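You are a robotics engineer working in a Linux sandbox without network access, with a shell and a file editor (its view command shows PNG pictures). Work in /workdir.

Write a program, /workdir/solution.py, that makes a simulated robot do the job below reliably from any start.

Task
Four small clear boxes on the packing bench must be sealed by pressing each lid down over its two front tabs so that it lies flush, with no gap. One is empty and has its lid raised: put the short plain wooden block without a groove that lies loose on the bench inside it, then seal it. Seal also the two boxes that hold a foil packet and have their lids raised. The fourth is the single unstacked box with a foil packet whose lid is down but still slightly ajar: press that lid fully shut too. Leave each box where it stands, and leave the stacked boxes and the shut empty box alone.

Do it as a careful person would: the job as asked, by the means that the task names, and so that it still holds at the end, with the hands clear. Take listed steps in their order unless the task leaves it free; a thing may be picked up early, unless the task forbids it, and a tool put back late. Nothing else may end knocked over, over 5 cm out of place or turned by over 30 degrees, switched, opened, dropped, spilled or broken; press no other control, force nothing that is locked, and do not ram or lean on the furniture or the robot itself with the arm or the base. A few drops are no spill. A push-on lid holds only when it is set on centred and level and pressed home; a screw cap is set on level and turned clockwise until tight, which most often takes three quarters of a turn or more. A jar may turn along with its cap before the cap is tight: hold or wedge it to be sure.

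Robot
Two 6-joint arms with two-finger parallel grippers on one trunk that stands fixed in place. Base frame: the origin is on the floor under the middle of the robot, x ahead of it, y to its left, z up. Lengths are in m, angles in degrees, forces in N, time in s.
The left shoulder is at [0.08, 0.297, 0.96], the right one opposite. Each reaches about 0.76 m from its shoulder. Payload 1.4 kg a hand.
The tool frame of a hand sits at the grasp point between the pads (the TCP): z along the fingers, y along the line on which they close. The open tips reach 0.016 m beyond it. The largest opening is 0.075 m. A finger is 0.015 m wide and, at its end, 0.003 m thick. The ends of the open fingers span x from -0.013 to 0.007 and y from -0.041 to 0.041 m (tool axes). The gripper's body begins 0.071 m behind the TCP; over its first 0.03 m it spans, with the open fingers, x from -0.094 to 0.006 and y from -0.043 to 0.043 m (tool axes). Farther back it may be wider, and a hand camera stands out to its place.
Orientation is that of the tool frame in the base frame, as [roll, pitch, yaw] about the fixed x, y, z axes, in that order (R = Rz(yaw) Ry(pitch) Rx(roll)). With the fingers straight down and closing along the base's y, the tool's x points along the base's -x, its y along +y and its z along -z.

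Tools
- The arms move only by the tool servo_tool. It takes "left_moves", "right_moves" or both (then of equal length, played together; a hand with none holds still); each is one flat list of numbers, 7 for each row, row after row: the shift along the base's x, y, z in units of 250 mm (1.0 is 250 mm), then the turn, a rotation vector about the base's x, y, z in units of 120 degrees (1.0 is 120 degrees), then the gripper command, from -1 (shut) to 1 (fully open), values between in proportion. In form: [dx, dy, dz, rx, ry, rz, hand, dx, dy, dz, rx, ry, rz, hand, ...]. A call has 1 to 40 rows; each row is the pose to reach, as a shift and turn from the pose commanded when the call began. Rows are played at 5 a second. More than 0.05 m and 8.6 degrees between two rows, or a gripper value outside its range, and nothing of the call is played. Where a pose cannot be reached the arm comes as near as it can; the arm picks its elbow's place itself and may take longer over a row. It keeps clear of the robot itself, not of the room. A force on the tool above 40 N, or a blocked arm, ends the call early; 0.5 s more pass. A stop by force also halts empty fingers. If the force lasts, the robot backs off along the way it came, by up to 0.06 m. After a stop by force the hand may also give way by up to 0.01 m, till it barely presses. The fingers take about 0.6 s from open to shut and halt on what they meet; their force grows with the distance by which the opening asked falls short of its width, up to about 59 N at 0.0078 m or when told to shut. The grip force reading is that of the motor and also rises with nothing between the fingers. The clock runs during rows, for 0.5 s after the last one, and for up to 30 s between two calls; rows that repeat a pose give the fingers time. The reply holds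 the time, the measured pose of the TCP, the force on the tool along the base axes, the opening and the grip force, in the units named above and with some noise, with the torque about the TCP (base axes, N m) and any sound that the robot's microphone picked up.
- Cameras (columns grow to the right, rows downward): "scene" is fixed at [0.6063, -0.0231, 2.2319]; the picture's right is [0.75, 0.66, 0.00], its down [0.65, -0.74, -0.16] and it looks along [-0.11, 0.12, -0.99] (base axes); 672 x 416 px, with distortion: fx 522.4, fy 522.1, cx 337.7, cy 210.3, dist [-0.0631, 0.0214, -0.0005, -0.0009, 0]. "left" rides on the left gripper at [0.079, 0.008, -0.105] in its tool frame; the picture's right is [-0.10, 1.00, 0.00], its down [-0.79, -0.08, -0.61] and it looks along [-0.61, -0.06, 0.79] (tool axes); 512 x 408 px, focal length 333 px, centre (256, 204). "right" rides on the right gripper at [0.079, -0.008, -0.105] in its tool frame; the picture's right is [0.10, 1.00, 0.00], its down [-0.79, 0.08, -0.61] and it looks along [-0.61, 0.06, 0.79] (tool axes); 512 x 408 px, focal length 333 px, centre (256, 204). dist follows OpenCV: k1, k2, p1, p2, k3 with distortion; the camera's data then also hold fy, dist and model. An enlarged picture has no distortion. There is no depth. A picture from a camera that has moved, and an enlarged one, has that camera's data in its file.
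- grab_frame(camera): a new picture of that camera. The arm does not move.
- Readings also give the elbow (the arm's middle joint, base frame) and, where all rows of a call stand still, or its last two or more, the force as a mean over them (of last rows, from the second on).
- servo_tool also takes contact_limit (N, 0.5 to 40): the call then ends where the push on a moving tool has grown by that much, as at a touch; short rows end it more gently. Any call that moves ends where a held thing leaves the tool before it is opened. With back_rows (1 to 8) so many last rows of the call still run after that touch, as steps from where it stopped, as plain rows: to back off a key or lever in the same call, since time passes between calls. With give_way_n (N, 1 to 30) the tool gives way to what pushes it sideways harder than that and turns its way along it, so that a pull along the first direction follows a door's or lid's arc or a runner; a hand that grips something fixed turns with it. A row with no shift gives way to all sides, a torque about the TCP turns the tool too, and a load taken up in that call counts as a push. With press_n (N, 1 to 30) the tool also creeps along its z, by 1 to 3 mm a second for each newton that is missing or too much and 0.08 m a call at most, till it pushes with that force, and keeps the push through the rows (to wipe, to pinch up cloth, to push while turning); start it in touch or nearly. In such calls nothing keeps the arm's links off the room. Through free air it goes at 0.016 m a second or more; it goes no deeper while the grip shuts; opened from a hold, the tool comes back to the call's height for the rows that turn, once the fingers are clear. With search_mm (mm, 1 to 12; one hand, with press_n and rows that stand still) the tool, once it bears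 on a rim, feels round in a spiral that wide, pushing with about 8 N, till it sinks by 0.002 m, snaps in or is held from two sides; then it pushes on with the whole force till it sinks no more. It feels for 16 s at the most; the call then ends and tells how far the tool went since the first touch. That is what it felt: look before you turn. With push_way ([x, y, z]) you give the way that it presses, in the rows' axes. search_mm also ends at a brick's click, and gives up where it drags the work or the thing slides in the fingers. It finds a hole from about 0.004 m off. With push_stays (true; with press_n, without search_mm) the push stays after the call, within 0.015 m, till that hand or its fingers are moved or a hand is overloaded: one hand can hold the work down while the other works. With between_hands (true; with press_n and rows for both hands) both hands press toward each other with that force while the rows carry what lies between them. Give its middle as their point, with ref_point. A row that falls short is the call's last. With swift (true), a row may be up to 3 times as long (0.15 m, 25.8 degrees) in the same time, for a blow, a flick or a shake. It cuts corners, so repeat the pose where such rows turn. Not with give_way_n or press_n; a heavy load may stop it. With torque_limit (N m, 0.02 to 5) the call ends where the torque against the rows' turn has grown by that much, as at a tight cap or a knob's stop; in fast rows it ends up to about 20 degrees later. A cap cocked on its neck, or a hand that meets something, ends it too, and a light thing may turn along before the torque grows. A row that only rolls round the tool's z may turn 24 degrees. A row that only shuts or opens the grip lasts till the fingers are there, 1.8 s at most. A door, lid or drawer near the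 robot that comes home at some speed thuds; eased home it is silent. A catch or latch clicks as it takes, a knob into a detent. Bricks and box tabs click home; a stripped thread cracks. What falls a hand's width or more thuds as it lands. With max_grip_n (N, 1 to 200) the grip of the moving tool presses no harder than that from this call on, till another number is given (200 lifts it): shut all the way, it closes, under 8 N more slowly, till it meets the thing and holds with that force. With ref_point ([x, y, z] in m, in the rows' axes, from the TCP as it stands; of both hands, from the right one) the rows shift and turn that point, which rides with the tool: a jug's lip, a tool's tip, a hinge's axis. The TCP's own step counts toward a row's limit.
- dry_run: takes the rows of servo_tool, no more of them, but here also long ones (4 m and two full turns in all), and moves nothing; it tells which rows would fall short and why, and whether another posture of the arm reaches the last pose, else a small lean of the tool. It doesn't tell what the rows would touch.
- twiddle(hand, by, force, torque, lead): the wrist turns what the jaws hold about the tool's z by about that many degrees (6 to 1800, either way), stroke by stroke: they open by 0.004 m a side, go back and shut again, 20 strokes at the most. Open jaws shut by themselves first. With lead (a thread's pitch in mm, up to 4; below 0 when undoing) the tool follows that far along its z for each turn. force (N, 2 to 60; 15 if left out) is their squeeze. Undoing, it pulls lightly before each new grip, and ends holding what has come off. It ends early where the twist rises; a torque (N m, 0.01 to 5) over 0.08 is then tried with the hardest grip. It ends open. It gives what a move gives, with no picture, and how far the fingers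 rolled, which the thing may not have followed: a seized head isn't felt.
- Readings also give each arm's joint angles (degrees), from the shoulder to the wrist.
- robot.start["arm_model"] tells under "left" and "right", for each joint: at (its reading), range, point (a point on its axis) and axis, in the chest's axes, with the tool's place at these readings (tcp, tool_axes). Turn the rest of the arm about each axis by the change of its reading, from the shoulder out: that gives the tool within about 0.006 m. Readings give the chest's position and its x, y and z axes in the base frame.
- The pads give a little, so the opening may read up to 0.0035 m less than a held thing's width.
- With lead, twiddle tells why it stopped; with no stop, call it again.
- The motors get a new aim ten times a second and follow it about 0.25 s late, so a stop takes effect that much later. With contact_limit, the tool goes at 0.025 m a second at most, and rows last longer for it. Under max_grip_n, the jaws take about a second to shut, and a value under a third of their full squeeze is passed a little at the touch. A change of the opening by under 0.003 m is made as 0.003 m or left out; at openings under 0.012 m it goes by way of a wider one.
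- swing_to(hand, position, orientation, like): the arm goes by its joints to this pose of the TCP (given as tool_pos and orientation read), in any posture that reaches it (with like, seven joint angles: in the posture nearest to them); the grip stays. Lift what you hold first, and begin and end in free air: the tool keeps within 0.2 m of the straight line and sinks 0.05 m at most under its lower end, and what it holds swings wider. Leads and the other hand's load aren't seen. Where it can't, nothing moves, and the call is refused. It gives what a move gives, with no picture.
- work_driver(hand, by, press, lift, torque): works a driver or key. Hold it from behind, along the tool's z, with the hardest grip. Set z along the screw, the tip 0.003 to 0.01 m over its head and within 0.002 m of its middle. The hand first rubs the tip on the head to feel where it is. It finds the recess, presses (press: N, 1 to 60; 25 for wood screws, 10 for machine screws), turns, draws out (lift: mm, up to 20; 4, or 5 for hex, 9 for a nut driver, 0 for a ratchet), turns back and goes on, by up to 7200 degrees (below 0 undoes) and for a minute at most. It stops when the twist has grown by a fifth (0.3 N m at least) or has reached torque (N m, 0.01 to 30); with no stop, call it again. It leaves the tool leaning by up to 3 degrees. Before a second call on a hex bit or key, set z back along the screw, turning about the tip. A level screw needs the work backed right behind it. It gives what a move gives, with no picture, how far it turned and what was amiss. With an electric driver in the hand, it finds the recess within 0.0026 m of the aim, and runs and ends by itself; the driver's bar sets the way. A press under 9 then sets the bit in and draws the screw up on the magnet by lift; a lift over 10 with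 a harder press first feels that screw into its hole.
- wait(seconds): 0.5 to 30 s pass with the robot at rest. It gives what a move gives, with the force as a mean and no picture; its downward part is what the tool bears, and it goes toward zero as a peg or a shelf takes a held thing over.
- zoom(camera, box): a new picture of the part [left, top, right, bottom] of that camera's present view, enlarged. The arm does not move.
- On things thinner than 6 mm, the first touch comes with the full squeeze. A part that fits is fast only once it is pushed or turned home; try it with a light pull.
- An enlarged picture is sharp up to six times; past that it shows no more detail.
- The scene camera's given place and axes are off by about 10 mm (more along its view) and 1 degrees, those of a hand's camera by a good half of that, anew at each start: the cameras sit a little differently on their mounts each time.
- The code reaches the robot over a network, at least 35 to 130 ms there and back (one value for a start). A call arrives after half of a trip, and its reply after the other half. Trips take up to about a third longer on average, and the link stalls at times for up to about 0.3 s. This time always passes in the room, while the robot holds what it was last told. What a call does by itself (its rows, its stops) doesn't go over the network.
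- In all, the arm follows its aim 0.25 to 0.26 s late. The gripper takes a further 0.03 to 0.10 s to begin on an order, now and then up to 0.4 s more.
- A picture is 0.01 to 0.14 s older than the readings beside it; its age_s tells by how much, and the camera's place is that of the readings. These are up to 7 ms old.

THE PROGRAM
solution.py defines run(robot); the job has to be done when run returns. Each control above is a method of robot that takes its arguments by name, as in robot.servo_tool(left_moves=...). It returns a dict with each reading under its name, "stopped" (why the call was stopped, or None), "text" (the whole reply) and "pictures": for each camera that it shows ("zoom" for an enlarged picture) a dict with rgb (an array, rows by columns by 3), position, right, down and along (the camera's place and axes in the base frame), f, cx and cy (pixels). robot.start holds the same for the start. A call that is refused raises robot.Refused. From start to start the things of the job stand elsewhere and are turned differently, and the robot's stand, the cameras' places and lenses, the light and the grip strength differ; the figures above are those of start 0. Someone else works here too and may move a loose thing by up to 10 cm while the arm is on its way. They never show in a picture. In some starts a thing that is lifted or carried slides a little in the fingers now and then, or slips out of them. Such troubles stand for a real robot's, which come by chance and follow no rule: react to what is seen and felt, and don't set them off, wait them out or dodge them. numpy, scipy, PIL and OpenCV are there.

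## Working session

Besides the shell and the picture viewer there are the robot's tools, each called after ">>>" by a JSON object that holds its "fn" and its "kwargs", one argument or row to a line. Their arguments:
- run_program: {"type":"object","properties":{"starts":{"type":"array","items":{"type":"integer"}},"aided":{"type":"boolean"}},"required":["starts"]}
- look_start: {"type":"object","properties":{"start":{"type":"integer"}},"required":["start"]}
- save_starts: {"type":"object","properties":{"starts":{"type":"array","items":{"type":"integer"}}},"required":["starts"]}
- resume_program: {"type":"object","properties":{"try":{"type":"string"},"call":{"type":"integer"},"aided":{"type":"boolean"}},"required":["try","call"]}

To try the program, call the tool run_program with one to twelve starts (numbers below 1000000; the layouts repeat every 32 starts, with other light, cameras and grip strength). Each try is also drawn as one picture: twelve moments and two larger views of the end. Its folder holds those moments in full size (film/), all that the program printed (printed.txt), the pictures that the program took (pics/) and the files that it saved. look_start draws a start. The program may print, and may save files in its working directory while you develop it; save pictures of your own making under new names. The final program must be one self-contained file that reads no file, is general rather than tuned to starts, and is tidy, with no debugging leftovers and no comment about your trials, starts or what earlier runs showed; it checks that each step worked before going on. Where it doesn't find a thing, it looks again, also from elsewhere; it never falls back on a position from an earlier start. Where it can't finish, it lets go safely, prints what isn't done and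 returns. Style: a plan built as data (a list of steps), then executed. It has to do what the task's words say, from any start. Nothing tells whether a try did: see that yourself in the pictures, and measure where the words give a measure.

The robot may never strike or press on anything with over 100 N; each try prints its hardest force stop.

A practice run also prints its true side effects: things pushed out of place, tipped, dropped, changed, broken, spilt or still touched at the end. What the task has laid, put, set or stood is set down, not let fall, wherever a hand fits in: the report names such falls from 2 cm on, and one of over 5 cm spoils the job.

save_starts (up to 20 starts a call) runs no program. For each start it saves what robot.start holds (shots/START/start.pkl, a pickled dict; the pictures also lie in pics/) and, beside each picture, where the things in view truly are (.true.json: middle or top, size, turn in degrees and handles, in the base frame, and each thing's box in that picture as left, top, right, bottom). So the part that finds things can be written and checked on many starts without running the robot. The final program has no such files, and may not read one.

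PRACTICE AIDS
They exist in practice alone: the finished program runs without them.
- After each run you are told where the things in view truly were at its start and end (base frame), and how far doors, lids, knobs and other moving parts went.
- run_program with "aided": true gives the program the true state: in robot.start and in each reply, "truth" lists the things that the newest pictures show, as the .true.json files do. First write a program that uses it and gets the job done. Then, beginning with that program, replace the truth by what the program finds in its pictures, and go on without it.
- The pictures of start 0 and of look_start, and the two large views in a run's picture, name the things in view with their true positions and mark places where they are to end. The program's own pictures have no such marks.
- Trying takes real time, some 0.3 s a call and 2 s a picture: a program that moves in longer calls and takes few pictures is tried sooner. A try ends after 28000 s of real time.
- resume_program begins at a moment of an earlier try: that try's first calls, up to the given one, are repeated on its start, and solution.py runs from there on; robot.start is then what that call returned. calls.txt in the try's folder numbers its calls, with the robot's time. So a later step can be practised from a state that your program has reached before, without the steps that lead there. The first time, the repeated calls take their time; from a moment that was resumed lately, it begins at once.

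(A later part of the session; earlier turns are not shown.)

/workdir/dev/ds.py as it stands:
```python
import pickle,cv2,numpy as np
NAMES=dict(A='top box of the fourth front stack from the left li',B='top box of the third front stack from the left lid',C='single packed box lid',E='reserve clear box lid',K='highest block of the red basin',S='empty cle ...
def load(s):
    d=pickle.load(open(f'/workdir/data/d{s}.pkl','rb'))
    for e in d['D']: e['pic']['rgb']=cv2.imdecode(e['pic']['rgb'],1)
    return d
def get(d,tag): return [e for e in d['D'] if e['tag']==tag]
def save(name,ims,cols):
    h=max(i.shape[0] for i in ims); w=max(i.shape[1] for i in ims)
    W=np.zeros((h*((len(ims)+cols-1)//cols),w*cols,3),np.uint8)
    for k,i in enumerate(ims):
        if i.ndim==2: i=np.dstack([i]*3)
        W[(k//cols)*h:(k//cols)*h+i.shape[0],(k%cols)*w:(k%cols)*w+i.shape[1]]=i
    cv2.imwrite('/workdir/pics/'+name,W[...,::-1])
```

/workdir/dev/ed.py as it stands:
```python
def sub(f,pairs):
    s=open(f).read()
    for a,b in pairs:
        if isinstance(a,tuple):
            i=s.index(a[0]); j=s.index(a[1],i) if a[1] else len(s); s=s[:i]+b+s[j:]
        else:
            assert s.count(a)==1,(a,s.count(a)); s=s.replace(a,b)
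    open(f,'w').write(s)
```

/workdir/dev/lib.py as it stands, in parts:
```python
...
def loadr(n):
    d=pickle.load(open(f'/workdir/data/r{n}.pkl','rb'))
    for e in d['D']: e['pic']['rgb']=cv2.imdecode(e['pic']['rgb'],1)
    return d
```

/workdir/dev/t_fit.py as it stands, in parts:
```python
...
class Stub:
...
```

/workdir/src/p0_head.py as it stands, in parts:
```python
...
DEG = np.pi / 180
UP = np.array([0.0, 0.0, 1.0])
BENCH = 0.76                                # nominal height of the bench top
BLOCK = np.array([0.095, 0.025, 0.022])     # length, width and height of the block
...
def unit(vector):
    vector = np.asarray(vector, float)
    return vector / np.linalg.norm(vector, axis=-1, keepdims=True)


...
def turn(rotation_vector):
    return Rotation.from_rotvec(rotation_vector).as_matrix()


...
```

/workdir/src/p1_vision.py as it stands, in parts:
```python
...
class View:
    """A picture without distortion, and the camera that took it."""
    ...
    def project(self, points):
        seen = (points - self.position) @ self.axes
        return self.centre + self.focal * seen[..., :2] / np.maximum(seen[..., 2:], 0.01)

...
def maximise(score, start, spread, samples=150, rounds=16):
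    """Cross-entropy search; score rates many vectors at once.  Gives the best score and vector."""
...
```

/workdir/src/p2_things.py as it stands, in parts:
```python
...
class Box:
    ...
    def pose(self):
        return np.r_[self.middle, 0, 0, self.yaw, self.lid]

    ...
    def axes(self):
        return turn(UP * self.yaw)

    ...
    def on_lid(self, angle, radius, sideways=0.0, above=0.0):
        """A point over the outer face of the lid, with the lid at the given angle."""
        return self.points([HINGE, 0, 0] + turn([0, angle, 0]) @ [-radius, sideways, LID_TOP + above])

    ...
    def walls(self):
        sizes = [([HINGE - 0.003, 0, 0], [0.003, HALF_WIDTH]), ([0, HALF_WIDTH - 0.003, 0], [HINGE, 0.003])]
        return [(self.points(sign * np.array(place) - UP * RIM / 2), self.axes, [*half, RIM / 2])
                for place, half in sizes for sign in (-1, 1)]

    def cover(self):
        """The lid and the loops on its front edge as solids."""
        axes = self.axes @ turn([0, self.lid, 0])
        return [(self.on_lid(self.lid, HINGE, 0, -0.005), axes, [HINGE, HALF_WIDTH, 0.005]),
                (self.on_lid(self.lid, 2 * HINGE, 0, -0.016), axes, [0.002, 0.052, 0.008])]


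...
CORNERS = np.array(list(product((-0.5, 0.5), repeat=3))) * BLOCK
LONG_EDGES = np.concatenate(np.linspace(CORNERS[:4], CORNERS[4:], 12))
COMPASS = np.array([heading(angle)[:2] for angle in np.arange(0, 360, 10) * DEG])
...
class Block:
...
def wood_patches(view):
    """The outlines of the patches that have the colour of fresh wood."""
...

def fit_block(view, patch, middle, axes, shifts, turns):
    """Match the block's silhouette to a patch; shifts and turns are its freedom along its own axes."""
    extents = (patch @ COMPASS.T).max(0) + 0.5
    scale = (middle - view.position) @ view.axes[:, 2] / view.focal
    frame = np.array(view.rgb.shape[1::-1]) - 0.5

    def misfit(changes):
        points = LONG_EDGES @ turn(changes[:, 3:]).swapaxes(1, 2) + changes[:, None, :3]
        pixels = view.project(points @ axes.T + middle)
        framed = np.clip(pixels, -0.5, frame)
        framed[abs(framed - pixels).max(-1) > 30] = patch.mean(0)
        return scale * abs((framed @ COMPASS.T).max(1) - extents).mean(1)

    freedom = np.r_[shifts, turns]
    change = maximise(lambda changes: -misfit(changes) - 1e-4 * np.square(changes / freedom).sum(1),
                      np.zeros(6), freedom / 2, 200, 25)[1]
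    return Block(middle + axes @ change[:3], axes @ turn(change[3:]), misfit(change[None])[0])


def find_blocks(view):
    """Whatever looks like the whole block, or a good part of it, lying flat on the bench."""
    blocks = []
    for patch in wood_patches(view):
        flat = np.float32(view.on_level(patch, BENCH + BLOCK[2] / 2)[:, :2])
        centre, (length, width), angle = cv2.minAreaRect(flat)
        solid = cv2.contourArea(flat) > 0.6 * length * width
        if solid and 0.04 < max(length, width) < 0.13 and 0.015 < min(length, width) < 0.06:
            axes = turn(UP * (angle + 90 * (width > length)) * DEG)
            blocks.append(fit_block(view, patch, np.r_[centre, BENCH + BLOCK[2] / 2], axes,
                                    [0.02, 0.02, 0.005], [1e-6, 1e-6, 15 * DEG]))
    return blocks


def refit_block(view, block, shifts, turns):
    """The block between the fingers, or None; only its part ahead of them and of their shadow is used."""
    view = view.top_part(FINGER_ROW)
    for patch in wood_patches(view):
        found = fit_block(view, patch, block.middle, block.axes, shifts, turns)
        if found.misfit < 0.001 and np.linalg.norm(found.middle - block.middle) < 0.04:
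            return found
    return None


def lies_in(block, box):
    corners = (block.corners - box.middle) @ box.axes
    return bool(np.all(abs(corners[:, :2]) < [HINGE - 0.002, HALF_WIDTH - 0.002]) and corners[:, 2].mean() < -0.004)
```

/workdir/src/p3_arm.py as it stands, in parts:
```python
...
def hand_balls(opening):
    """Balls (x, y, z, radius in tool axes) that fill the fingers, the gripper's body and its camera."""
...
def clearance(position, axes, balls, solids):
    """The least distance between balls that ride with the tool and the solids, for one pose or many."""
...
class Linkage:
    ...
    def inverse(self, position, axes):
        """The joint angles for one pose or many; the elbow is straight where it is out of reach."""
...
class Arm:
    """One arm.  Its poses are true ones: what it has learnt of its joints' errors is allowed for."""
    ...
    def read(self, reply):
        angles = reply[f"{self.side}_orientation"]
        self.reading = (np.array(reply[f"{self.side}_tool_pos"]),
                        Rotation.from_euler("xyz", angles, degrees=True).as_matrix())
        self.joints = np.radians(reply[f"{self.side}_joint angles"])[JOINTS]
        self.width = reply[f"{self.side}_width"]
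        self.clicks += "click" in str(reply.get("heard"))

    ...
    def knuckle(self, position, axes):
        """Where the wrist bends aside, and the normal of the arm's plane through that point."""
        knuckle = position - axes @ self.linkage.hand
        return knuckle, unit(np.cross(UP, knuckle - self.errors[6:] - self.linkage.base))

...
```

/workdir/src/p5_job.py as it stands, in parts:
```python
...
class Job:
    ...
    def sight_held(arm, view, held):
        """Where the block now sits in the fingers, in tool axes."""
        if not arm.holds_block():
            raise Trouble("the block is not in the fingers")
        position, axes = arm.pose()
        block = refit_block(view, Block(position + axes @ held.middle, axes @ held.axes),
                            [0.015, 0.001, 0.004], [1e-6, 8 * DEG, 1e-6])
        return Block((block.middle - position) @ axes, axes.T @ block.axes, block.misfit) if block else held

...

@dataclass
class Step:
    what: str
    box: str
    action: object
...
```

View /workdir/pics/m0.png

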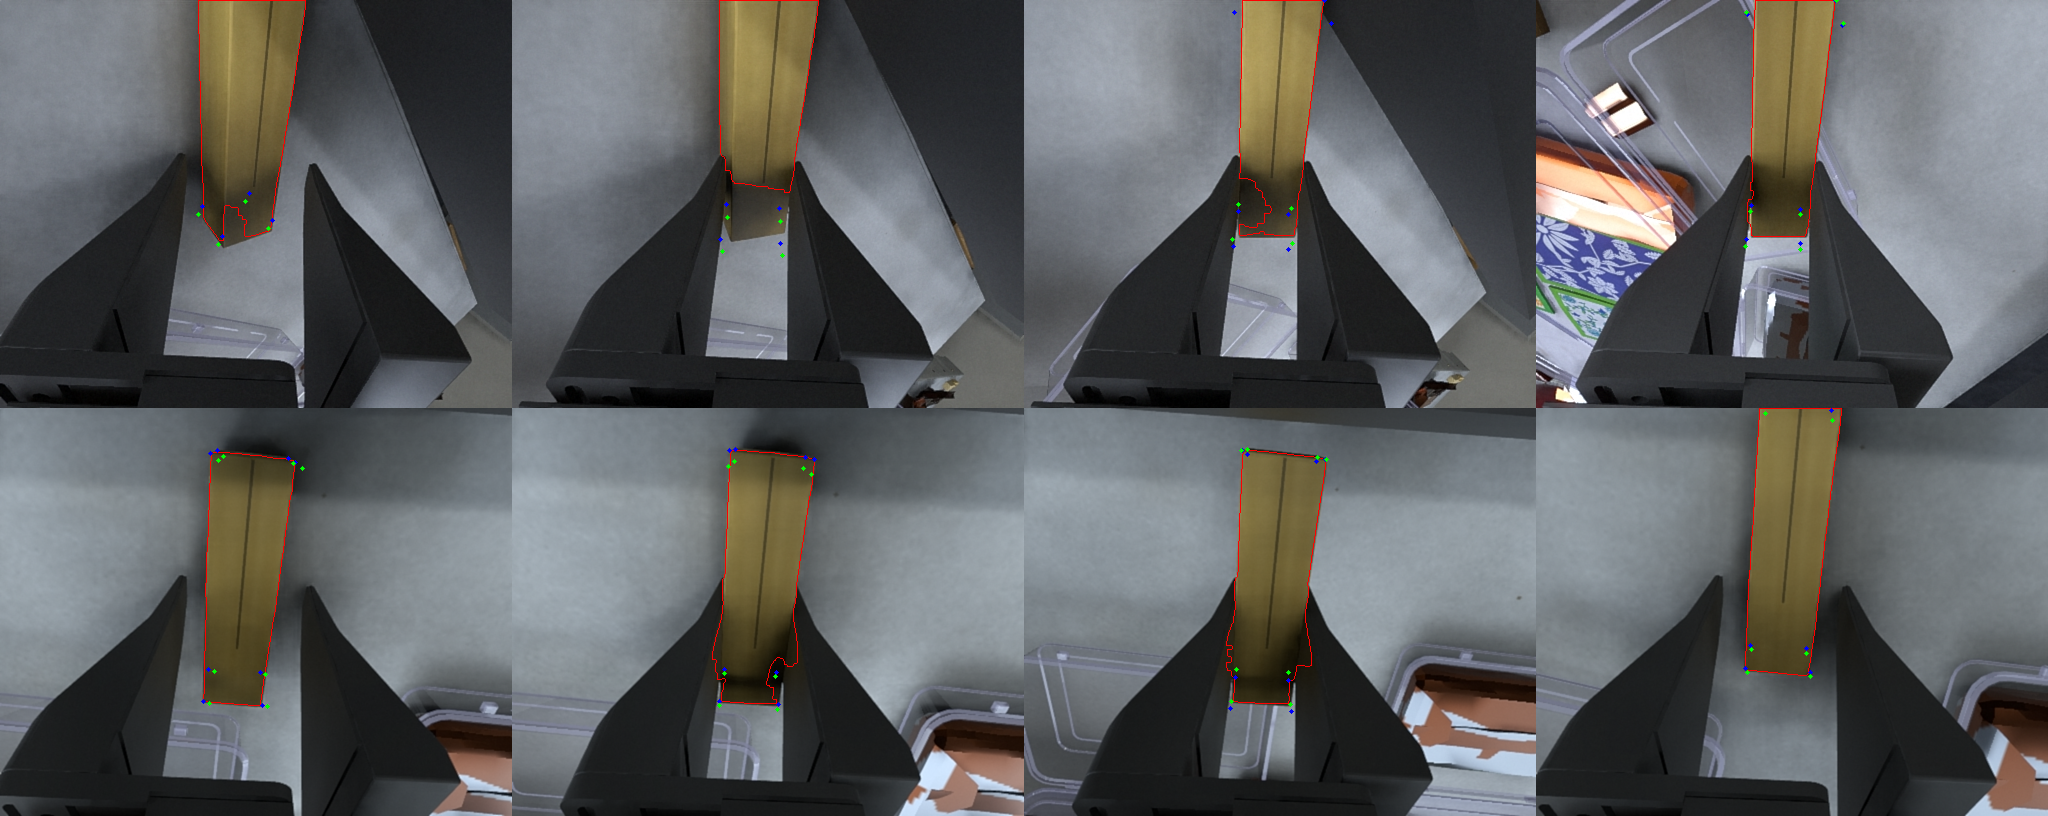

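```bash
cd /workdir && cat > dev/t_a.py <<'E'
exec(open('/workdir/dev/lib.py').read())
from t_fit import Stub
r=Stub(25); a=Arm(r,'right'); a.errors=np.r_[np.array([-1.2,0.1,1.,.9,3.1,3.2])*DEG,.001,.006,.003]
E=Box(np.array([.335,-.151,.787]),-4*DEG,85*DEG)
d=loadr('017_57'); prev=None
for c in d['C']:
    if c[0]!='servo_tool': continue
    if 39<c[2]['t']<41:
        m=np.reshape(c[1]['right_moves'],(-1,7)); a.read(c[2]); pe,Re=a.reading
        p0=pe-m[-1,:3]*.25; R0=turn(m[-1,3:6]*120*DEG).T@Re
        for row in m:
            a.joints=a.linkage.inverse(p0+row[:3]*.25,turn(row[3:6]*120*DEG)@R0); p,R=a.pose(); bl=hand_balls(.025)
            g=[clearance(p,R,b[None],E.cover()+E.walls()) for b in bl]; k,n=a.knuckle(p,R); mo=k+.06*unit(np.cross(R[:,2],n))
            print(p,np.round(a.joints/DEG),'%.0f'%(1000*min(g)),bl[np.argmin(g)],'motor %.0f'%(1000*clearance(mo,R,np.array([[0,0,0,.047]]),E.cover())),np.round((E.on_lid(E.lid,.104,.0755)-p)@R*1000),np.round((E.on_lid(E.lid,.104,.05,-.024)-p)@R*1000))
E
python3 dev/t_a.py
```

```text
[ 0.224 -0.077  0.827] [ 44.  24. 115.  47.  80.  40.] 31 [-0.079 -0.035 -0.086  0.017] motor 54 [-152.    1.  -94.] [-128.  -24.  -87.]
[ 0.233 -0.083  0.827] [ 41.  21. 119.  43.  80.  44.] 27 [-0.079  0.    -0.086  0.017] motor 52 [-145.   27.  -86.] [-124.   -0.  -81.]
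[ 0.242 -0.089  0.827] [ 38.  18. 122.  40.  80.  48.] 22 [-0.079  0.035 -0.086  0.017] motor 52 [-134.   51.  -78.] [-116.   21.  -75.]
[ 0.25  -0.096  0.827] [ 36.  15. 126.  36.  80.  53.] 13 [-0.079  0.035 -0.086  0.017] motor 53 [-119.   72.  -69.] [-104.   40.  -68.]
[ 0.259 -0.102  0.827] [ 33.  12. 129.  32.  80.  57.] 10 [-0.079  0.035 -0.086  0.017] motor 56 [-102.   90.  -60.] [-90.  57. -62.]
[ 0.268 -0.108  0.826] [ 31.  10. 133.  28.  80.  62.] 9 [-0.079  0.035 -0.086  0.017] motor 59 [-82. 104. -52.] [-74.  70. -56.]
[ 0.277 -0.114  0.826] [ 29.   8. 136.  24.  80.  66.] 9 [-0.079  0.035 -0.086  0.017] motor 61 [-60. 114. -44.] [-57.  79. -49.]
[ 0.286 -0.12   0.826] [ 26.   6. 139.  19.  80.  71.] 9 [-0.079  0.035 -0.086  0.017] motor 63 [-37. 120. -37.] [-38.  85. -44.]
[ 0.295 -0.127  0.826] [ 24.   4. 143.  15.  80.  76.] 8 [-0.079  0.035 -0.086  0.017] motor 64 [-14. 121. -30.] [-19.  88. -39.]
[ 0.303 -0.133  0.826] [ 22.   2. 146.  10.  80.  81.] 7 [-0.079  0.035 -0.086  0.017] motor 64 [  9. 119. -24.] [  1.  87. -35.]
[ 0.312 -0.139  0.826] [ 21.   1. 149.   4.  80.  86.] 12 [-0.079  0.035 -0.086  0.017] motor 64 [ 31. 113. -19.] [ 19.  83. -31.]
[ 0.321 -0.145  0.826] [ 19.   1. 152.  -1.  81.  91.] 13 [-0.054  0.025 -0.06   0.012] motor 63 [ 52. 103. -15.] [ 36.  75. -29.]
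[ 0.33  -0.151  0.826] [ 18.   1. 155.  -8.  81.  97.] 16 [-0.054  0.025 -0.06   0.012] motor 63 [ 70.  91. -12.] [ 52.  65. -27.]
[ 0.339 -0.158  0.826] [ 17.   1. 158. -14.  82. 103.] 15 [-0.03   0.025 -0.06   0.012] motor 64 [ 86.  75. -10.] [ 65.  53. -27.]
```

```bash
cd /workdir
python3 - <<'E'
exec(open('dev/ed.py').read())
sub('src/p2_things.py',[
(("LONG_EDGES =","\n\n@dataclass\nclass Block"),"EDGE_ENDS = np.array([(first, first + bit) for first in range(8) for bit in (1, 2, 4) if not first & bit]).T\n"),
(("def fit_block(","def find_blocks("),'''def fit_block(view, patch, guess, shifts, turns):
    """Match the block's silhouette to a patch; shifts and turns are its freedom along its own axes."""
    _, green, blue = np.moveaxis(view.colour, -1, 0)
    inside = cv2.fillPoly(np.zeros(green.shape, np.uint8), [np.int32(patch)], 1) > 0
    evidence = np.where(inside, 1, np.where(green - blue > 0.15, -0.2, -1))
    evidence *= np.clip((green + 1.2) / 0.4, 0.1, 1)        # fingers and deep shadow tell little
    sums = np.cumsum(evidence, axis=1)
    rows = np.arange(max(patch[:, 1].min() - 80, 0), min(patch[:, 1].max() + 80, len(green)), dtype=np.float32)
    scale = (guess.middle - view.position) @ view.axes[:, 2] / view.focal / cv2.arcLength(patch, True)

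    def misfit(changes):
        corners = CORNERS @ turn(changes[:, 3:]).swapaxes(1, 2) + changes[:, None, :3]
        (u0, u1), (v0, v1) = np.float32(view.project(corners @ guess.axes.T + guess.middle)).T[:, EDGE_ENDS, :, None]
        share = (rows - v0) / (v1 - v0 + 1e-3)
        crossings = np.where((share >= 0) & (share <= 1), u0 + share * (u1 - u0), np.nan)
        left, right = (sums[np.int32(rows), np.int32(np.nan_to_num(end.reduce(crossings)).clip(0, green.shape[1] - 1))]
                       for end in (np.fmin, np.fmax))
        return scale * (evidence[inside].sum() - (right - left).sum(1))

    freedom = np.r_[shifts, turns]
    change = maximise(lambda changes: -misfit(changes) - 1e-4 * np.square(changes / freedom).sum(1),
                      np.zeros(6), freedom / 2, 150, 20)[1]
    return Block(guess.middle + guess.axes @ change[:3], guess.axes @ turn(change[3:]), misfit(change[None])[0])


'''),
('''            axes = turn(UP * (angle + 90 * (width > length)) * DEG)
            blocks.append(fit_block(view, patch, np.r_[centre, BENCH + BLOCK[2] / 2], axes,
                                    [0.02, 0.02, 0.005], [1e-6, 1e-6, 15 * DEG]))
''','''            guess = Block(np.r_[centre, BENCH + BLOCK[2] / 2], turn(UP * (angle + 90 * (width > length)) * DEG))
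            blocks.append(fit_block(view, patch, guess, [0.02, 0.02, 0.005], [1e-6, 1e-6, 15 * DEG]))
'''),
(("def refit_block(","def lies_in("),'''def refit_block(view, guess, shifts, turns):
    """The block in a view from close by, near where it is expected, or None."""
    patches = [patch for patch in wood_patches(view)
               if cv2.pointPolygonTest(patch, view.project(guess.middle).tolist(), True) > -20]
    if not patches:
        return None
    block = fit_block(view, max(patches, key=cv2.contourArea), guess, shifts, turns)
    return block if block.misfit < 0.0015 else None


'''),
])
sub('src/p5_job.py',[("[0.015, 0.001, 0.004], [1e-6, 8 * DEG, 1e-6])","[0.02, 0.002, 0.01], [1e-6, 20 * DEG, 1e-6])")])
E
cat > dev/t_blk.py <<'E'
exec(open('/workdir/dev/lib.py').read())
import time,re
for n in sys.argv[1:]:
    d=loadr(n); o=n.ljust(8); t=time.time()
    for e in d['D']:
        if e['tag']=='refit':
            v=View(e['pic']); b0=Block(**e['block']); a=e['args'] if e['args'][0][1]>.01 else ([0.02, 0.002, 0.01], [1e-6, 20 * DEG, 1e-6]); b=refit_block(v,b0,*a)
            o+=' | R'+(' None' if not b else ' z%.0f p%.0f a%.0f m%.1f'%(b.middle[2]*1000,np.arcsin(b.axes[2,0])/DEG,1000*(b.middle-b0.middle)@b0.axes[:,0],b.misfit*1000))
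        elif e['tag']=='blocks' or e is get(d,'top')[0]:
            if not e['true']: continue
            B=[b for b in find_blocks(View(e['pic'])) if np.linalg.norm(b.middle[:2])<.8]
            for b in B: o+=' | %s %s m%.1f'%(e['tag'][0],','.join('%.0f'%x for x in (b.middle-e['true']['centre'])*1000),b.misfit*1000)
    print(o,'%.0fs'%(time.time()-t))
E
python3 dev/t_blk.py 017_118 017_57 017_32 017_62 017_53 016_86 016_12 016_67 016_31
```

```text
017_118  | t 2,-17,2 m0.4 | b -2,-16,-2 m0.1 | b -6,-12,-3 m0.0 | R z768 p0 a0 m0.1 | R z782 p-3 a-32 m0.1 | R z800 p8 a2 m0.2 | R z807 p16 a-7 m0.2 | b 126,115,-12 m3.9 | b 8,-12,-7 m0.8 1s
017_57   | t -7,-4,2 m0.1 | b -9,4,3 m0.2 | b -10,1,-0 m0.1 | R z770 p0 a2 m0.1 | R z771 p-0 a-4 m0.2 | R z815 p0 a-0 m0.1 | b -8,0,2 m0.1 | b -11,-2,-0 m0.0 | R z771 p-0 a2 m0.0 | R z772 p1 a-3 m0.1 | R z814 p2 a-5 m0.1 | R z819 p5 a-6 m0.2 | b -9,-5,-2 m0.1 1s
017_32   | t -13,-22,-0 m0.2 | b -2,5,3 m0.2 | b -11,-16,-2 m0.1 | b -11,-18,-2 m0.1 | R z768 p0 a4 m0.1 | R z767 p-3 a-5 m0.2 | R z808 p-3 a3 m0.2 | R z821 p-7 a3 m0.2 | b -7,-14,-1 m0.1 1s
017_62   | t 10,3,1 m0.3 | b -1,-11,1 m0.4 | b 4,-0,0 m0.4 | b 7,3,-1 m0.2 | R z767 p0 a-2 m0.3 | R z768 p-3 a-2 m0.3 | R z809 p0 a-0 m0.3 | R z822 p-3 a-0 m0.1 | b 10,4,-4 m0.1 1s
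017_53   | t -1,8,0 m0.2 | b -2,6,-1 m0.0 | b -4,5,-2 m0.1 | R z768 p0 a2 m0.1 | R z771 p-2 a-4 m0.1 | R z812 p2 a-3 m0.1 | R z818 p-2 a-4 m0.1 | b 2,6,-3 m0.1 1s
016_86   | t 11,-6,1 m0.5 | b 274,225,-4 m4.6 | b 5,-1,2 m0.4 | b 2,-3,0 m0.1 | R z771 p0 a-3 m0.1 | R z771 p-4 a-2 m0.2 | R z825 p11 a1 m0.2 | R z821 p-1 a0 m0.1 | b 13,-2,-3 m0.2 1s
016_12   | t 24,-22,0 m0.5 | b -15,-11,2 m0.2 | b -13,-8,1 m0.2 | R z769 p-0 a1 m0.2 | R z769 p-3 a1 m0.2 | R z820 p25 a-2 m0.2 | R z819 p2 a-1 m0.2 | b -10,-11,-3 m0.1 1s
016_67   | t -19,5,3 m0.6 | b -4,8,1 m0.2 | b -4,6,2 m0.2 | R z772 p-0 a-1 m0.2 | R z773 p-3 a-3 m0.2 | R z814 p-2 a-0 m0.1 | R z821 p-1 a-0 m0.1 | b -2,-0,-2 m0.1 1s
016_31   | t -190,-600,-0 m1.2 | t -7,9,-0 m0.1 | b -2,11,3 m0.1 | b -0,13,2 m0.1 | R z770 p-0 a-1 m0.0 | R z770 p-1 a-0 m0.1 | R z816 p-0 a-1 m0.1 | R z820 p-0 a-1 m0.1 | b -0,8,-2 m0.0 1s
```

```bash
cd /workdir && cat build.sh && wc -l src/* && cat src/p0_head.py src/p1_vision.py
```

```text
#!/bin/sh
cd /workdir; if [ "$1" = dev ]; then cat src/p*.py dev/harness.py > solution.py; else cat src/p*.py > solution.py; fi; python3 -m py_compile solution.py && wc -l solution.py
   64 src/p0_head.py
  195 src/p1_vision.py
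  250 src/p2_things.py
  308 src/p3_arm.py
  166 src/p4_plan.py
  340 src/p5_job.py
 1323 total
"""Put the loose block into the empty clear box, then seal the four boxes.

The overhead camera finds the things, a hand camera measures each one again just before it is
touched, and every step of the plan is checked by sight, by the grip's width or by the click of
the tabs.  Lengths are in metres and angles in radians.
"""
from dataclasses import dataclass, replace
from functools import cached_property, partial
from itertools import product

import cv2
import numpy as np
from scipy.spatial.transform import Rotation

DEG = np.pi / 180
UP = np.array([0.0, 0.0, 1.0])

BENCH = 0.76                                # nominal height of the bench top
BLOCK = np.array([0.095, 0.025, 0.022])     # length, width and height of the block
HINGE = 0.052                               # from a box's middle back to its hinge
HALF_WIDTH = 0.0755                         # half of a box's length along the hinge
RIM = 0.027                                 # height of rim and hinge over the box's foot
LID_TOP = 0.008                             # height of a shut lid's face over the hinge
AJAR = 3.8 * DEG                            # the angle of a lid that rests on its tabs
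UPRIGHT = 82 * DEG                          # the usual angle of a raised lid
RAISED = 15 * DEG                           # beyond this angle a lid counts as raised


class Trouble(Exception):
    """A step cannot go on as planned."""


# ---------------------------------------------------------------- geometry

def unit(vector):
    vector = np.asarray(vector, float)
    return vector / np.linalg.norm(vector, axis=-1, keepdims=True)


def heading(angle):
    return np.array([np.cos(angle), np.sin(angle), 0.0])


def bearing(vector):
    return np.arctan2(vector[1], vector[0])


def wrap(angle, period=2 * np.pi):
    return (angle + period / 2) % period - period / 2


def turn(rotation_vector):
    return Rotation.from_rotvec(rotation_vector).as_matrix()


def turn_of(matrix):
    return Rotation.from_matrix(matrix).as_rotvec()


def apart(pose, other):
    """The distance and the angle between two poses, each a position and a matrix of axes."""
    return np.linalg.norm([pose[0] - other[0], turn_of(pose[1] @ other[1].T)], axis=1)


# ---------------------------------------------------------------- pictures

DIRECTIONS = 12                             # line directions that are told apart in a picture
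AREA = (0.08, 1.1, -0.75, 0.8)              # x and y limits of what is searched from above
PIXEL = 0.0012                              # size of a pixel in a view from above
FINGER_ROW = 175                            # where the fingers begin in a hand camera's picture


class View:
    """A picture without distortion, and the camera that took it."""

    def __init__(self, picture):
        self.rgb = np.array(picture["rgb"], np.uint8, order="C")
        self.position = np.array(picture["position"], float)
        self.axes = np.column_stack([picture["right"], picture["down"], picture["along"]])
        self.focal = picture["f"]
        self.centre = np.array([picture["cx"], picture["cy"]]) - 0.5

    def matrix(self):
        lens = np.array([[self.focal, 0, self.centre[0]], [0, self.focal, self.centre[1]], UP])
        return lens @ np.linalg.inv(self.axes)

    def paste(self, piece):
        """Draw in another picture that was taken from the same place."""
        cv2.warpPerspective(piece.rgb, self.matrix() @ np.linalg.inv(piece.matrix()), self.rgb.shape[1::-1],
                            self.rgb, cv2.INTER_LINEAR, cv2.BORDER_TRANSPARENT)

    def top_part(self, rows):
        """The same view, cut off below the given row."""
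        right, down, along = self.axes.T
        return View(dict(rgb=self.rgb[:rows], position=self.position, right=right, down=down, along=along,
                         f=self.focal, cx=self.centre[0] + 0.5, cy=self.centre[1] + 0.5))

    def project(self, points):
        seen = (points - self.position) @ self.axes
        return self.centre + self.focal * seen[..., :2] / np.maximum(seen[..., 2:], 0.01)

    def rays(self, pixels):
        return (pixels - self.centre) / self.focal @ self.axes[:, :2].T + self.axes[:, 2]

    def on_level(self, pixels, height):
        rays = self.rays(pixels)
        return self.position + rays * (height - self.position[2]) / np.minimum(rays[..., 2:], -0.01)

    @cached_property
    def colour(self):
        """Logarithmic colour, balanced so that the grey bench is zero."""
        logs = np.log(cv2.GaussianBlur(self.rgb.astype(np.float32), (0, 0), 0.6) + 20)
        light = logs.mean(2)
        grey = (light >= np.median(light[light > light.min()])) & (np.ptp(logs, axis=2) < 0.2)
        return logs - np.median(logs[grey | ~grey.any()], axis=0)

    @cached_property
    def tint(self):
        """How much of the plastic's faint lavender each pixel shows."""
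        tint = self.colour @ np.float32([0.3, -1.0, 0.7])
        return np.clip(tint, -0.02, 0.3) * np.clip((self.colour.mean(2) + 0.9) / 0.3, 0, 1)

    @cached_property
    def lines(self):
        """For each direction, a map from 0 to 1 of thin lavender lines: the edges of the boxes."""
        rows, columns = np.mgrid[-9:10, -9:10].astype(np.float32)
        maps = []
        for angle in np.arange(DIRECTIONS) * np.pi / DIRECTIONS:
            along = columns * np.cos(angle) + rows * np.sin(angle)
            across = rows * np.cos(angle) - columns * np.sin(angle)
            kernels = [np.exp(-along ** 2 / 18 - (across - side) ** 2) for side in (0, 3, -3)]
            middle, *sides = (cv2.filter2D(self.tint, -1, k / k.sum()) for k in kernels)
            steps = middle - np.array(sides)
            ridge = np.maximum(steps.min(0) + 0.15 * np.minimum(steps.max(0), 0.08) - 0.002, 0)
            maps.append(ridge / (ridge + 0.015) * np.clip(middle / 0.02, 0, 1))
        return np.array(maps, np.float32)

    @cached_property
    def coarse_lines(self):
        return np.array([cv2.pyrDown(each) for each in self.lines])

    def strokes(self, points, tangents):
        """The pixels and the direction numbers of short pieces of line."""
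        pixels = self.project(points)
        way = self.project(points + 0.002 * tangents) - pixels
        return pixels, np.round(np.arctan2(way[..., 1], way[..., 0]) * DIRECTIONS / np.pi) % DIRECTIONS

    def support(self, points, tangents):
        """How well the picture shows each piece of line of each of several outlines."""
        pixels, direction = self.strokes(points, tangents)
        height, width = self.rgb.shape[:2]
        column, row = np.moveaxis(pixels, -1, 0).astype(np.float32)
        row = np.where((row >= 0) & (row < height - 1), row + np.float32(direction * height), -9)
        return cv2.remap(self.lines.reshape(-1, width), column, row, cv2.INTER_LINEAR)

    def votes(self, points, tangents, anchor):
        """The support of one outline with its anchor at every second pixel of the picture."""
        pixels, direction = self.strokes(points, tangents)
        offsets = np.round((pixels - self.project(anchor)) / 2).astype(int)
        total = np.zeros_like(self.coarse_lines[0])
        height, width = total.shape
        for (du, dv), k in zip(offsets, direction.astype(int)):
            if abs(du) < width and abs(dv) < height:
                source = self.coarse_lines[k, max(dv, 0):height + dv, max(du, 0):width + du]
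                total[max(-dv, 0):height - dv, max(-du, 0):width - du] += source
        return total / len(points)

    def sample(self, image, points):
        pixels = np.float32(self.project(points))
        values = cv2.remap(np.float32(image), pixels.reshape(-1, *pixels.shape[-2:]), None, cv2.INTER_LINEAR)
        return values.reshape(points.shape[:-1] + image.shape[2:])


def downward_view(pieces):
    """Pictures that were taken from one place, joined into a view straight down on the bench."""
    near, far, right, left = AREA
    x, y, z = position = pieces[0].position
    blank = np.zeros((int((far - near) / PIXEL), int((left - right) / PIXEL), 3))
    view = View(dict(rgb=blank, position=position, right=[0, -1, 0], down=[-1, 0, 0], along=-UP,
                     f=(z - BENCH - RIM) / PIXEL, cx=(left - y) / PIXEL, cy=(far - x) / PIXEL))
    for piece in pieces:
        view.paste(piece)
    return view


def maximise(score, start, spread, samples=150, rounds=16):
    """Cross-entropy search; score rates many vectors at once.  Gives the best score and vector."""
    random = np.random.default_rng(0)
    mean, cover = start, np.diag(np.square(spread))
    best = score(start[None])[0], start
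    for _ in range(rounds):
        tried = random.multivariate_normal(mean, cover, samples, method="eigh")
        scores = score(tried)
        elite = np.argsort(-scores)[:samples // 10]
        if scores[elite[0]] > best[0]:
            best = scores[elite[0]], tried[elite[0]]
        steps = tried[elite] - mean
        mean, cover = tried[elite].mean(0), 0.3 * cover + 0.7 * steps.T @ steps / len(elite)
    return best


# ---------------------------------------------------------------- the boxes

# The edges of a box as rounded rectangles: half depth, half width, corner radius, height over the hinge.
EDGES = {
    "rim": (0.0508, 0.0755, 0.0125, -0.0022),
    "foot": (0.0462, 0.0714, 0.0102, -0.0244),
    "floor": (0.0362, 0.0615, 0.0072, -0.0266),
    "lid rim": (0.0505, 0.0758, 0.0135, 0.0007),
    "lid top": (0.0480, 0.0727, 0.0117, 0.0065),
    "lid panel": (0.0343, 0.0573, 0.0068, 0.0075),
}


class Outline:
    """Points and tangents along some of a box's edges.

    A pose is the middle of the rim (3), the box's tilt about x and y, the bearing of its hinge
    side and the lid's angle.
    """

    def __init__(self, names):
        points, tangents, on_lid = [], [], []
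        for name, side in product(names, range(4)):
            depth, width, radius, height = EDGES[name]
            out, half, count = (width, depth, 10) if side % 2 else (depth, width, 16)
            pieces = [(y, 0.0) for y in np.linspace(radius - half, half - radius, count)]
            pieces += [(half - radius, 30 * DEG), (half - radius, 60 * DEG)]
            quarter = turn(UP * side * 90 * DEG)
            for y, angle in pieces:
                points.append(quarter @ ([out - radius, y, height] + radius * heading(angle)))
                tangents.append(quarter @ heading(angle + 90 * DEG))
                on_lid.append(name.startswith("lid"))
        self.points = np.array(points) - [HINGE, 0, 0]
        self.tangents, self.on_lid = np.array(tangents), np.array(on_lid)

    def at(self, poses):
        body = turn(poses[:, 3:6] * [1, 1, 0]) @ turn(poses[:, 3:6] * UP)
        lid = body @ turn(poses[:, 6:] * [0, 1, 0])
        points, tangents = (
            np.concatenate([each[~self.on_lid] @ body.swapaxes(1, 2),
                            each[self.on_lid] @ lid.swapaxes(1, 2)], axis=1)
            for each in (self.points, self.tangents))
        return points + (poses[:, :3] + HINGE * body[:, :, 0])[:, None], tangents

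    def match(self, view, poses):
        return view.support(*self.at(poses)).mean(1)

    def votes(self, view, pose):
        points, tangents = self.at(pose[None])
        return view.votes(points[0], tangents[0], pose[:3])


YAWS = np.arange(0, 180, 3) * DEG
RIM_OUTLINE = Outline(["rim"])
EMPTY_OUTLINE = Outline(EDGES)
FILLED_OUTLINE = Outline([name for name in EDGES if name != "floor"])
```

```bash
cd /workdir && cat src/p2_things.py
```

```text
@dataclass(eq=False)
class Box:
    middle: np.ndarray                      # of the rim
    yaw: float                              # bearing from the middle to the hinge
    lid: float                              # 0 when shut
    score: float = 0.0
    foil: bool = True
    presses: int = 0
    clicked: bool = False
    rechecked: bool = False

    @property
    def pose(self):
        return np.r_[self.middle, 0, 0, self.yaw, self.lid]

    @property
    def axes(self):
        return turn(UP * self.yaw)

    @property
    def raised(self):
        return self.lid > RAISED

    def points(self, local):
        return self.middle + np.asarray(local) @ self.axes.T

    def on_lid(self, angle, radius, sideways=0.0, above=0.0):
        """A point over the outer face of the lid, with the lid at the given angle."""
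        return self.points([HINGE, 0, 0] + turn([0, angle, 0]) @ [-radius, sideways, LID_TOP + above])

    def body(self):
        """The box without its lid as a list of solids (middle, axes, half sizes)."""
        return [(self.points([0, 0, -RIM / 2]), self.axes, [HINGE, HALF_WIDTH, RIM / 2])]

    def walls(self):
        sizes = [([HINGE - 0.003, 0, 0], [0.003, HALF_WIDTH]), ([0, HALF_WIDTH - 0.003, 0], [HINGE, 0.003])]
        return [(self.points(sign * np.array(place) - UP * RIM / 2), self.axes, [*half, RIM / 2])
                for place, half in sizes for sign in (-1, 1)]

    def cover(self):
        """The lid and the loops on its front edge as solids."""
        axes = self.axes @ turn([0, self.lid, 0])
        return [(self.on_lid(self.lid, HINGE, 0, -0.005), axes, [HINGE, HALF_WIDTH, 0.005]),
                (self.on_lid(self.lid, 2 * HINGE, 0, -0.016), axes, [0.002, 0.052, 0.008])]


def grid(half_x, half_y, height, step=0.004):
    xs, ys = (np.linspace(-half, half, int(2 * half / step) + 1) for half in (half_x, half_y))
    return np.array(list(product(xs, ys, [height])))


def likeness(view, pose):
    """The correlation between the tint around a box and the layers of plastic that this pose would show."""
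    pixels = view.project(FILLED_OUTLINE.at(pose[None])[0][0])
    border = 0.03 * view.focal / np.linalg.norm(pose[:3] - view.position)
    (left, top), (right, bottom) = np.int32(np.clip([pixels.min(0) - border, pixels.max(0) + border], 0, 9999))
    seen = np.clip(view.tint[top:bottom, left:right], 0, 0.08)
    if not seen.size:
        return 0.0
    rim, _, lid, *_ = edges = np.split(np.int32(np.round(pixels - [left, top])), 5)
    layers = [cv2.polylines(np.zeros_like(seen), [edge], True, 1.0, 1 + int(border / 20)) for edge in edges]
    layers += [cv2.fillConvexPoly(np.zeros_like(seen), face, weight) for face, weight in ((rim, 0.1), (lid, 1.0))]
    drawn = cv2.GaussianBlur(np.minimum(sum(layers), 2), (0, 0), 1.0)
    near = cv2.distanceTransform(np.uint8(drawn == 0), cv2.DIST_L2, 3) < border
    return np.corrcoef(drawn[near], seen[near])[0, 1] if seen[near].any() else 0.0


def peaks(maps, count, radius):
    """The map's number and the pixel of the highest peaks in a stack of maps."""
    best = maps.max(0)
    for _ in range(count):
        row, column = np.unravel_index(best.argmax(), best.shape)
        cv2.circle(best, (int(column), int(row)), radius, 0, -1)
        yield maps[:, row, column].argmax(), np.array([column, row], float)


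def open_box_poses(view):
    """Poses at which the thin edges of a box with its lid raised match a view from straight above."""
    below = np.r_[view.position[:2], BENCH + RIM]
    votes = np.array([RIM_OUTLINE.votes(view, np.r_[below, 0, 0, yaw, 0]) for yaw in YAWS])
    for (number, pixel), flip in product(peaks(votes, 30, 12), (0, np.pi)):
        start = np.r_[view.on_level(2 * pixel, BENCH + RIM), 0, 0, YAWS[number] + flip, UPRIGHT]
        yield maximise(partial(FILLED_OUTLINE.match, view), start,
                       [0.003, 0.003, 0.006, 0, 0, 1.5 * DEG, 2 * DEG], 80, 10)[1]


def shut_box_poses(view):
    """Poses at which the tint of a lowered lid stands out from the bench in a view from straight above."""
    tinted = cv2.pyrDown(cv2.pyrDown(np.clip(view.tint / 0.03, 0, 1)))
    rows, columns = np.mgrid[-24:25, -24:25] * 4 * PIXEL
    contrasts = []
    for yaw in YAWS:
        local = np.dstack([rows, columns]) @ turn(UP * yaw)[:2, :2]
        beyond = (abs(local) - [HINGE + 0.002, HALF_WIDTH + 0.002]).max(2)
        kernel = np.float32(-beyond * np.exp(-np.square(beyond / 0.008)))
        contrasts.append(cv2.pyrUp(cv2.filter2D(tinted, -1, kernel)))
    for number, pixel in peaks(np.array(contrasts), 12, 20):
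        yaw = YAWS[number]
        middle = view.on_level(2 * pixel, BENCH + RIM - 0.008) + 0.008 * UP
        yield np.r_[middle, 0, 0, yaw + np.pi * (heading(yaw) @ middle < 0), AJAR]


def find_boxes(view):
    """Every box in a view from straight above, the best match first."""
    boxes = [Box(pose[:3], *pose[5:], likeness(view, pose))
             for pose in (*open_box_poses(view), *shut_box_poses(view))]
    kept = []
    for box in sorted(boxes, key=lambda box: -box.score):
        if all(np.linalg.norm((box.middle - other.middle)[:2]) > 0.09 for other in kept):
            inside = view.sample(view.colour, box.points(grid(0.03, 0.055, -0.006)))
            box.foil = np.mean(inside[:, 0] - inside[:, 1] > 0.1) > 0.2
            if np.mean(inside[:, 2] - inside[:, 0] > 0.3) < 0.2:      # a blue print is no box
                kept.append(box)
    return kept


def crowding(view, box):
    """The share of a box's near surroundings that is taken up by other clear boxes, or is not in view."""
    around = grid(0.09, 0.115, 0)
    around = around[(abs(around[:, 0]) > 0.066) | (abs(around[:, 1]) > 0.09)]
    return 1 - view.sample((view.tint < 0.04) & view.rgb.any(2), box.points(around)).mean()


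def covered(view, box):
    """Whether the lid's tint lies over the strip just inside the box's rim."""
    strip = grid(0.045, 0.069, 0)
    strip = strip[(abs(strip[:, 0]) > 0.036) | (abs(strip[:, 1]) > 0.06)]
    return np.median(view.sample(view.tint, box.points(strip))) > 0.022


def still_there(view, box):
    """Whether a view from close by bears out the box's place."""
    view = view.top_part(FINGER_ROW)
    return any(likeness(view, replace(box, middle=place).pose) > 0.3 for place in box.points(grid(0.006, 0.006, 0, 0.003)))


def fit_box(view, box, doubt):
    """The match and the pose of a box in a hand camera's view; doubt is how far the pose may be off."""
    outline = FILLED_OUTLINE if box.foil else EMPTY_OUTLINE
    expected = box.pose
    spread = np.r_[0.003, 0.003, 0.004, doubt[3:5] * 0.7, 1.2 * DEG, 1.5 * DEG * box.raised]

    def oddness(poses):
        return 0.002 * np.square((poses - expected)[..., 2:5] / doubt[2:5]).sum(-1)

    def best_of(seeds):
        fits = [maximise(lambda poses: outline.match(view, poses) - oddness(poses), seed, spread, 150, 20)
                for seed in seeds]
        return max(fits, key=lambda fit: fit[0] + 0.3 * likeness(view, fit[1]))

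    guesses = []
    for draw in np.random.default_rng(0).normal(size=(40, 6)):
        pose = expected + np.r_[draw * doubt, 0]
        votes = outline.votes(view, pose)
        rows, columns = np.indices(votes.shape)
        column, row = view.project(box.middle) / 2
        votes *= np.hypot(columns - column, rows - row) < 40
        row, column = np.unravel_index(votes.argmax(), votes.shape)
        depth = (pose[:3] - view.position) @ view.axes[:, 2]
        pose[:3] = view.position + depth * view.rays(2.0 * np.array([column, row]))
        guesses.append((votes.max() - oddness(pose), pose))
    pose = best_of(pose for _, pose in sorted(guesses, key=lambda guess: -guess[0])[:5])[1]
    if box.raised:
        swings = np.outer(np.arange(-25, 70) * DEG, np.eye(7)[6])
        pose = pose + swings[np.argmax(outline.match(view, pose + swings) - 0.02 * abs(swings[:, 6]))]
    along_sight = np.r_[unit(pose[:3] - view.position), 0, 0, 0, 0]
    return best_of(pose + step * along_sight for step in (-0.03, -0.015, 0, 0.015, 0.03))


# ---------------------------------------------------------------- the block

CORNERS = np.array(list(product((-0.5, 0.5), repeat=3))) * BLOCK
EDGE_ENDS = np.array([(first, first + bit) for first in range(8) for bit in (1, 2, 4) if not first & bit]).T


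@dataclass
class Block:
    middle: np.ndarray
    axes: np.ndarray
    misfit: float = 0.0                     # mean distance between its outline and the one seen

    @property
    def corners(self):
        return self.middle + CORNERS @ self.axes.T


def wood_patches(view):
    """The outlines of the patches that have the colour of fresh wood."""
    red, green, blue = np.moveaxis(view.colour, -1, 0)
    yellow = green - blue
    wood = (yellow > np.where(green > -1.1, 0.24, 0.32)) & (red > green) & (red - green < 0.5 * yellow)
    wood = cv2.morphologyEx(np.uint8(wood), cv2.MORPH_CLOSE, np.ones((3, 3)))
    wood = cv2.morphologyEx(wood, cv2.MORPH_OPEN, np.ones((5, 5)))
    contours = cv2.findContours(wood, cv2.RETR_EXTERNAL, cv2.CHAIN_APPROX_SIMPLE)[0]
    return [np.float32(contour[:, 0]) for contour in contours if cv2.contourArea(contour) > 500]


def fit_block(view, patch, guess, shifts, turns):
    """Match the block's silhouette to a patch; shifts and turns are its freedom along its own axes."""
    _, green, blue = np.moveaxis(view.colour, -1, 0)
    inside = cv2.fillPoly(np.zeros(green.shape, np.uint8), [np.int32(patch)], 1) > 0
    evidence = np.where(inside, 1, np.where(green - blue > 0.15, -0.2, -1))
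    evidence *= np.clip((green + 1.2) / 0.4, 0.1, 1)        # fingers and deep shadow tell little
    sums = np.cumsum(evidence, axis=1)
    rows = np.arange(max(patch[:, 1].min() - 80, 0), min(patch[:, 1].max() + 80, len(green)), dtype=np.float32)
    scale = (guess.middle - view.position) @ view.axes[:, 2] / view.focal / cv2.arcLength(patch, True)

    def misfit(changes):
        corners = CORNERS @ turn(changes[:, 3:]).swapaxes(1, 2) + changes[:, None, :3]
        (u0, u1), (v0, v1) = np.float32(view.project(corners @ guess.axes.T + guess.middle)).T[:, EDGE_ENDS, :, None]
        share = (rows - v0) / (v1 - v0 + 1e-3)
        crossings = np.where((share >= 0) & (share <= 1), u0 + share * (u1 - u0), np.nan)
        left, right = (sums[np.int32(rows), np.int32(np.nan_to_num(end.reduce(crossings)).clip(0, green.shape[1] - 1))]
                       for end in (np.fmin, np.fmax))
        return scale * (evidence[inside].sum() - (right - left).sum(1))

    freedom = np.r_[shifts, turns]
    change = maximise(lambda changes: -misfit(changes) - 1e-4 * np.square(changes / freedom).sum(1),
                      np.zeros(6), freedom / 2, 150, 20)[1]
    return Block(guess.middle + guess.axes @ change[:3], guess.axes @ turn(change[3:]), misfit(change[None])[0])


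def find_blocks(view):
    """Whatever looks like the whole block, or a good part of it, lying flat on the bench."""
    blocks = []
    for patch in wood_patches(view):
        flat = np.float32(view.on_level(patch, BENCH + BLOCK[2] / 2)[:, :2])
        centre, (length, width), angle = cv2.minAreaRect(flat)
        solid = cv2.contourArea(flat) > 0.6 * length * width
        if solid and 0.04 < max(length, width) < 0.13 and 0.015 < min(length, width) < 0.06:
            guess = Block(np.r_[centre, BENCH + BLOCK[2] / 2], turn(UP * (angle + 90 * (width > length)) * DEG))
            blocks.append(fit_block(view, patch, guess, [0.02, 0.02, 0.005], [1e-6, 1e-6, 15 * DEG]))
    return blocks


def refit_block(view, guess, shifts, turns):
    """The block in a view from close by, near where it is expected, or None."""
    patches = [patch for patch in wood_patches(view)
               if cv2.pointPolygonTest(patch, view.project(guess.middle).tolist(), True) > -20]
    if not patches:
        return None
    block = fit_block(view, max(patches, key=cv2.contourArea), guess, shifts, turns)
    return block if block.misfit < 0.0015 else None


def lies_in(block, box):
    corners = (block.corners - box.middle) @ box.axes
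    return bool(np.all(abs(corners[:, :2]) < [HINGE - 0.002, HALF_WIDTH - 0.002]) and corners[:, 2].mean() < -0.004)
```

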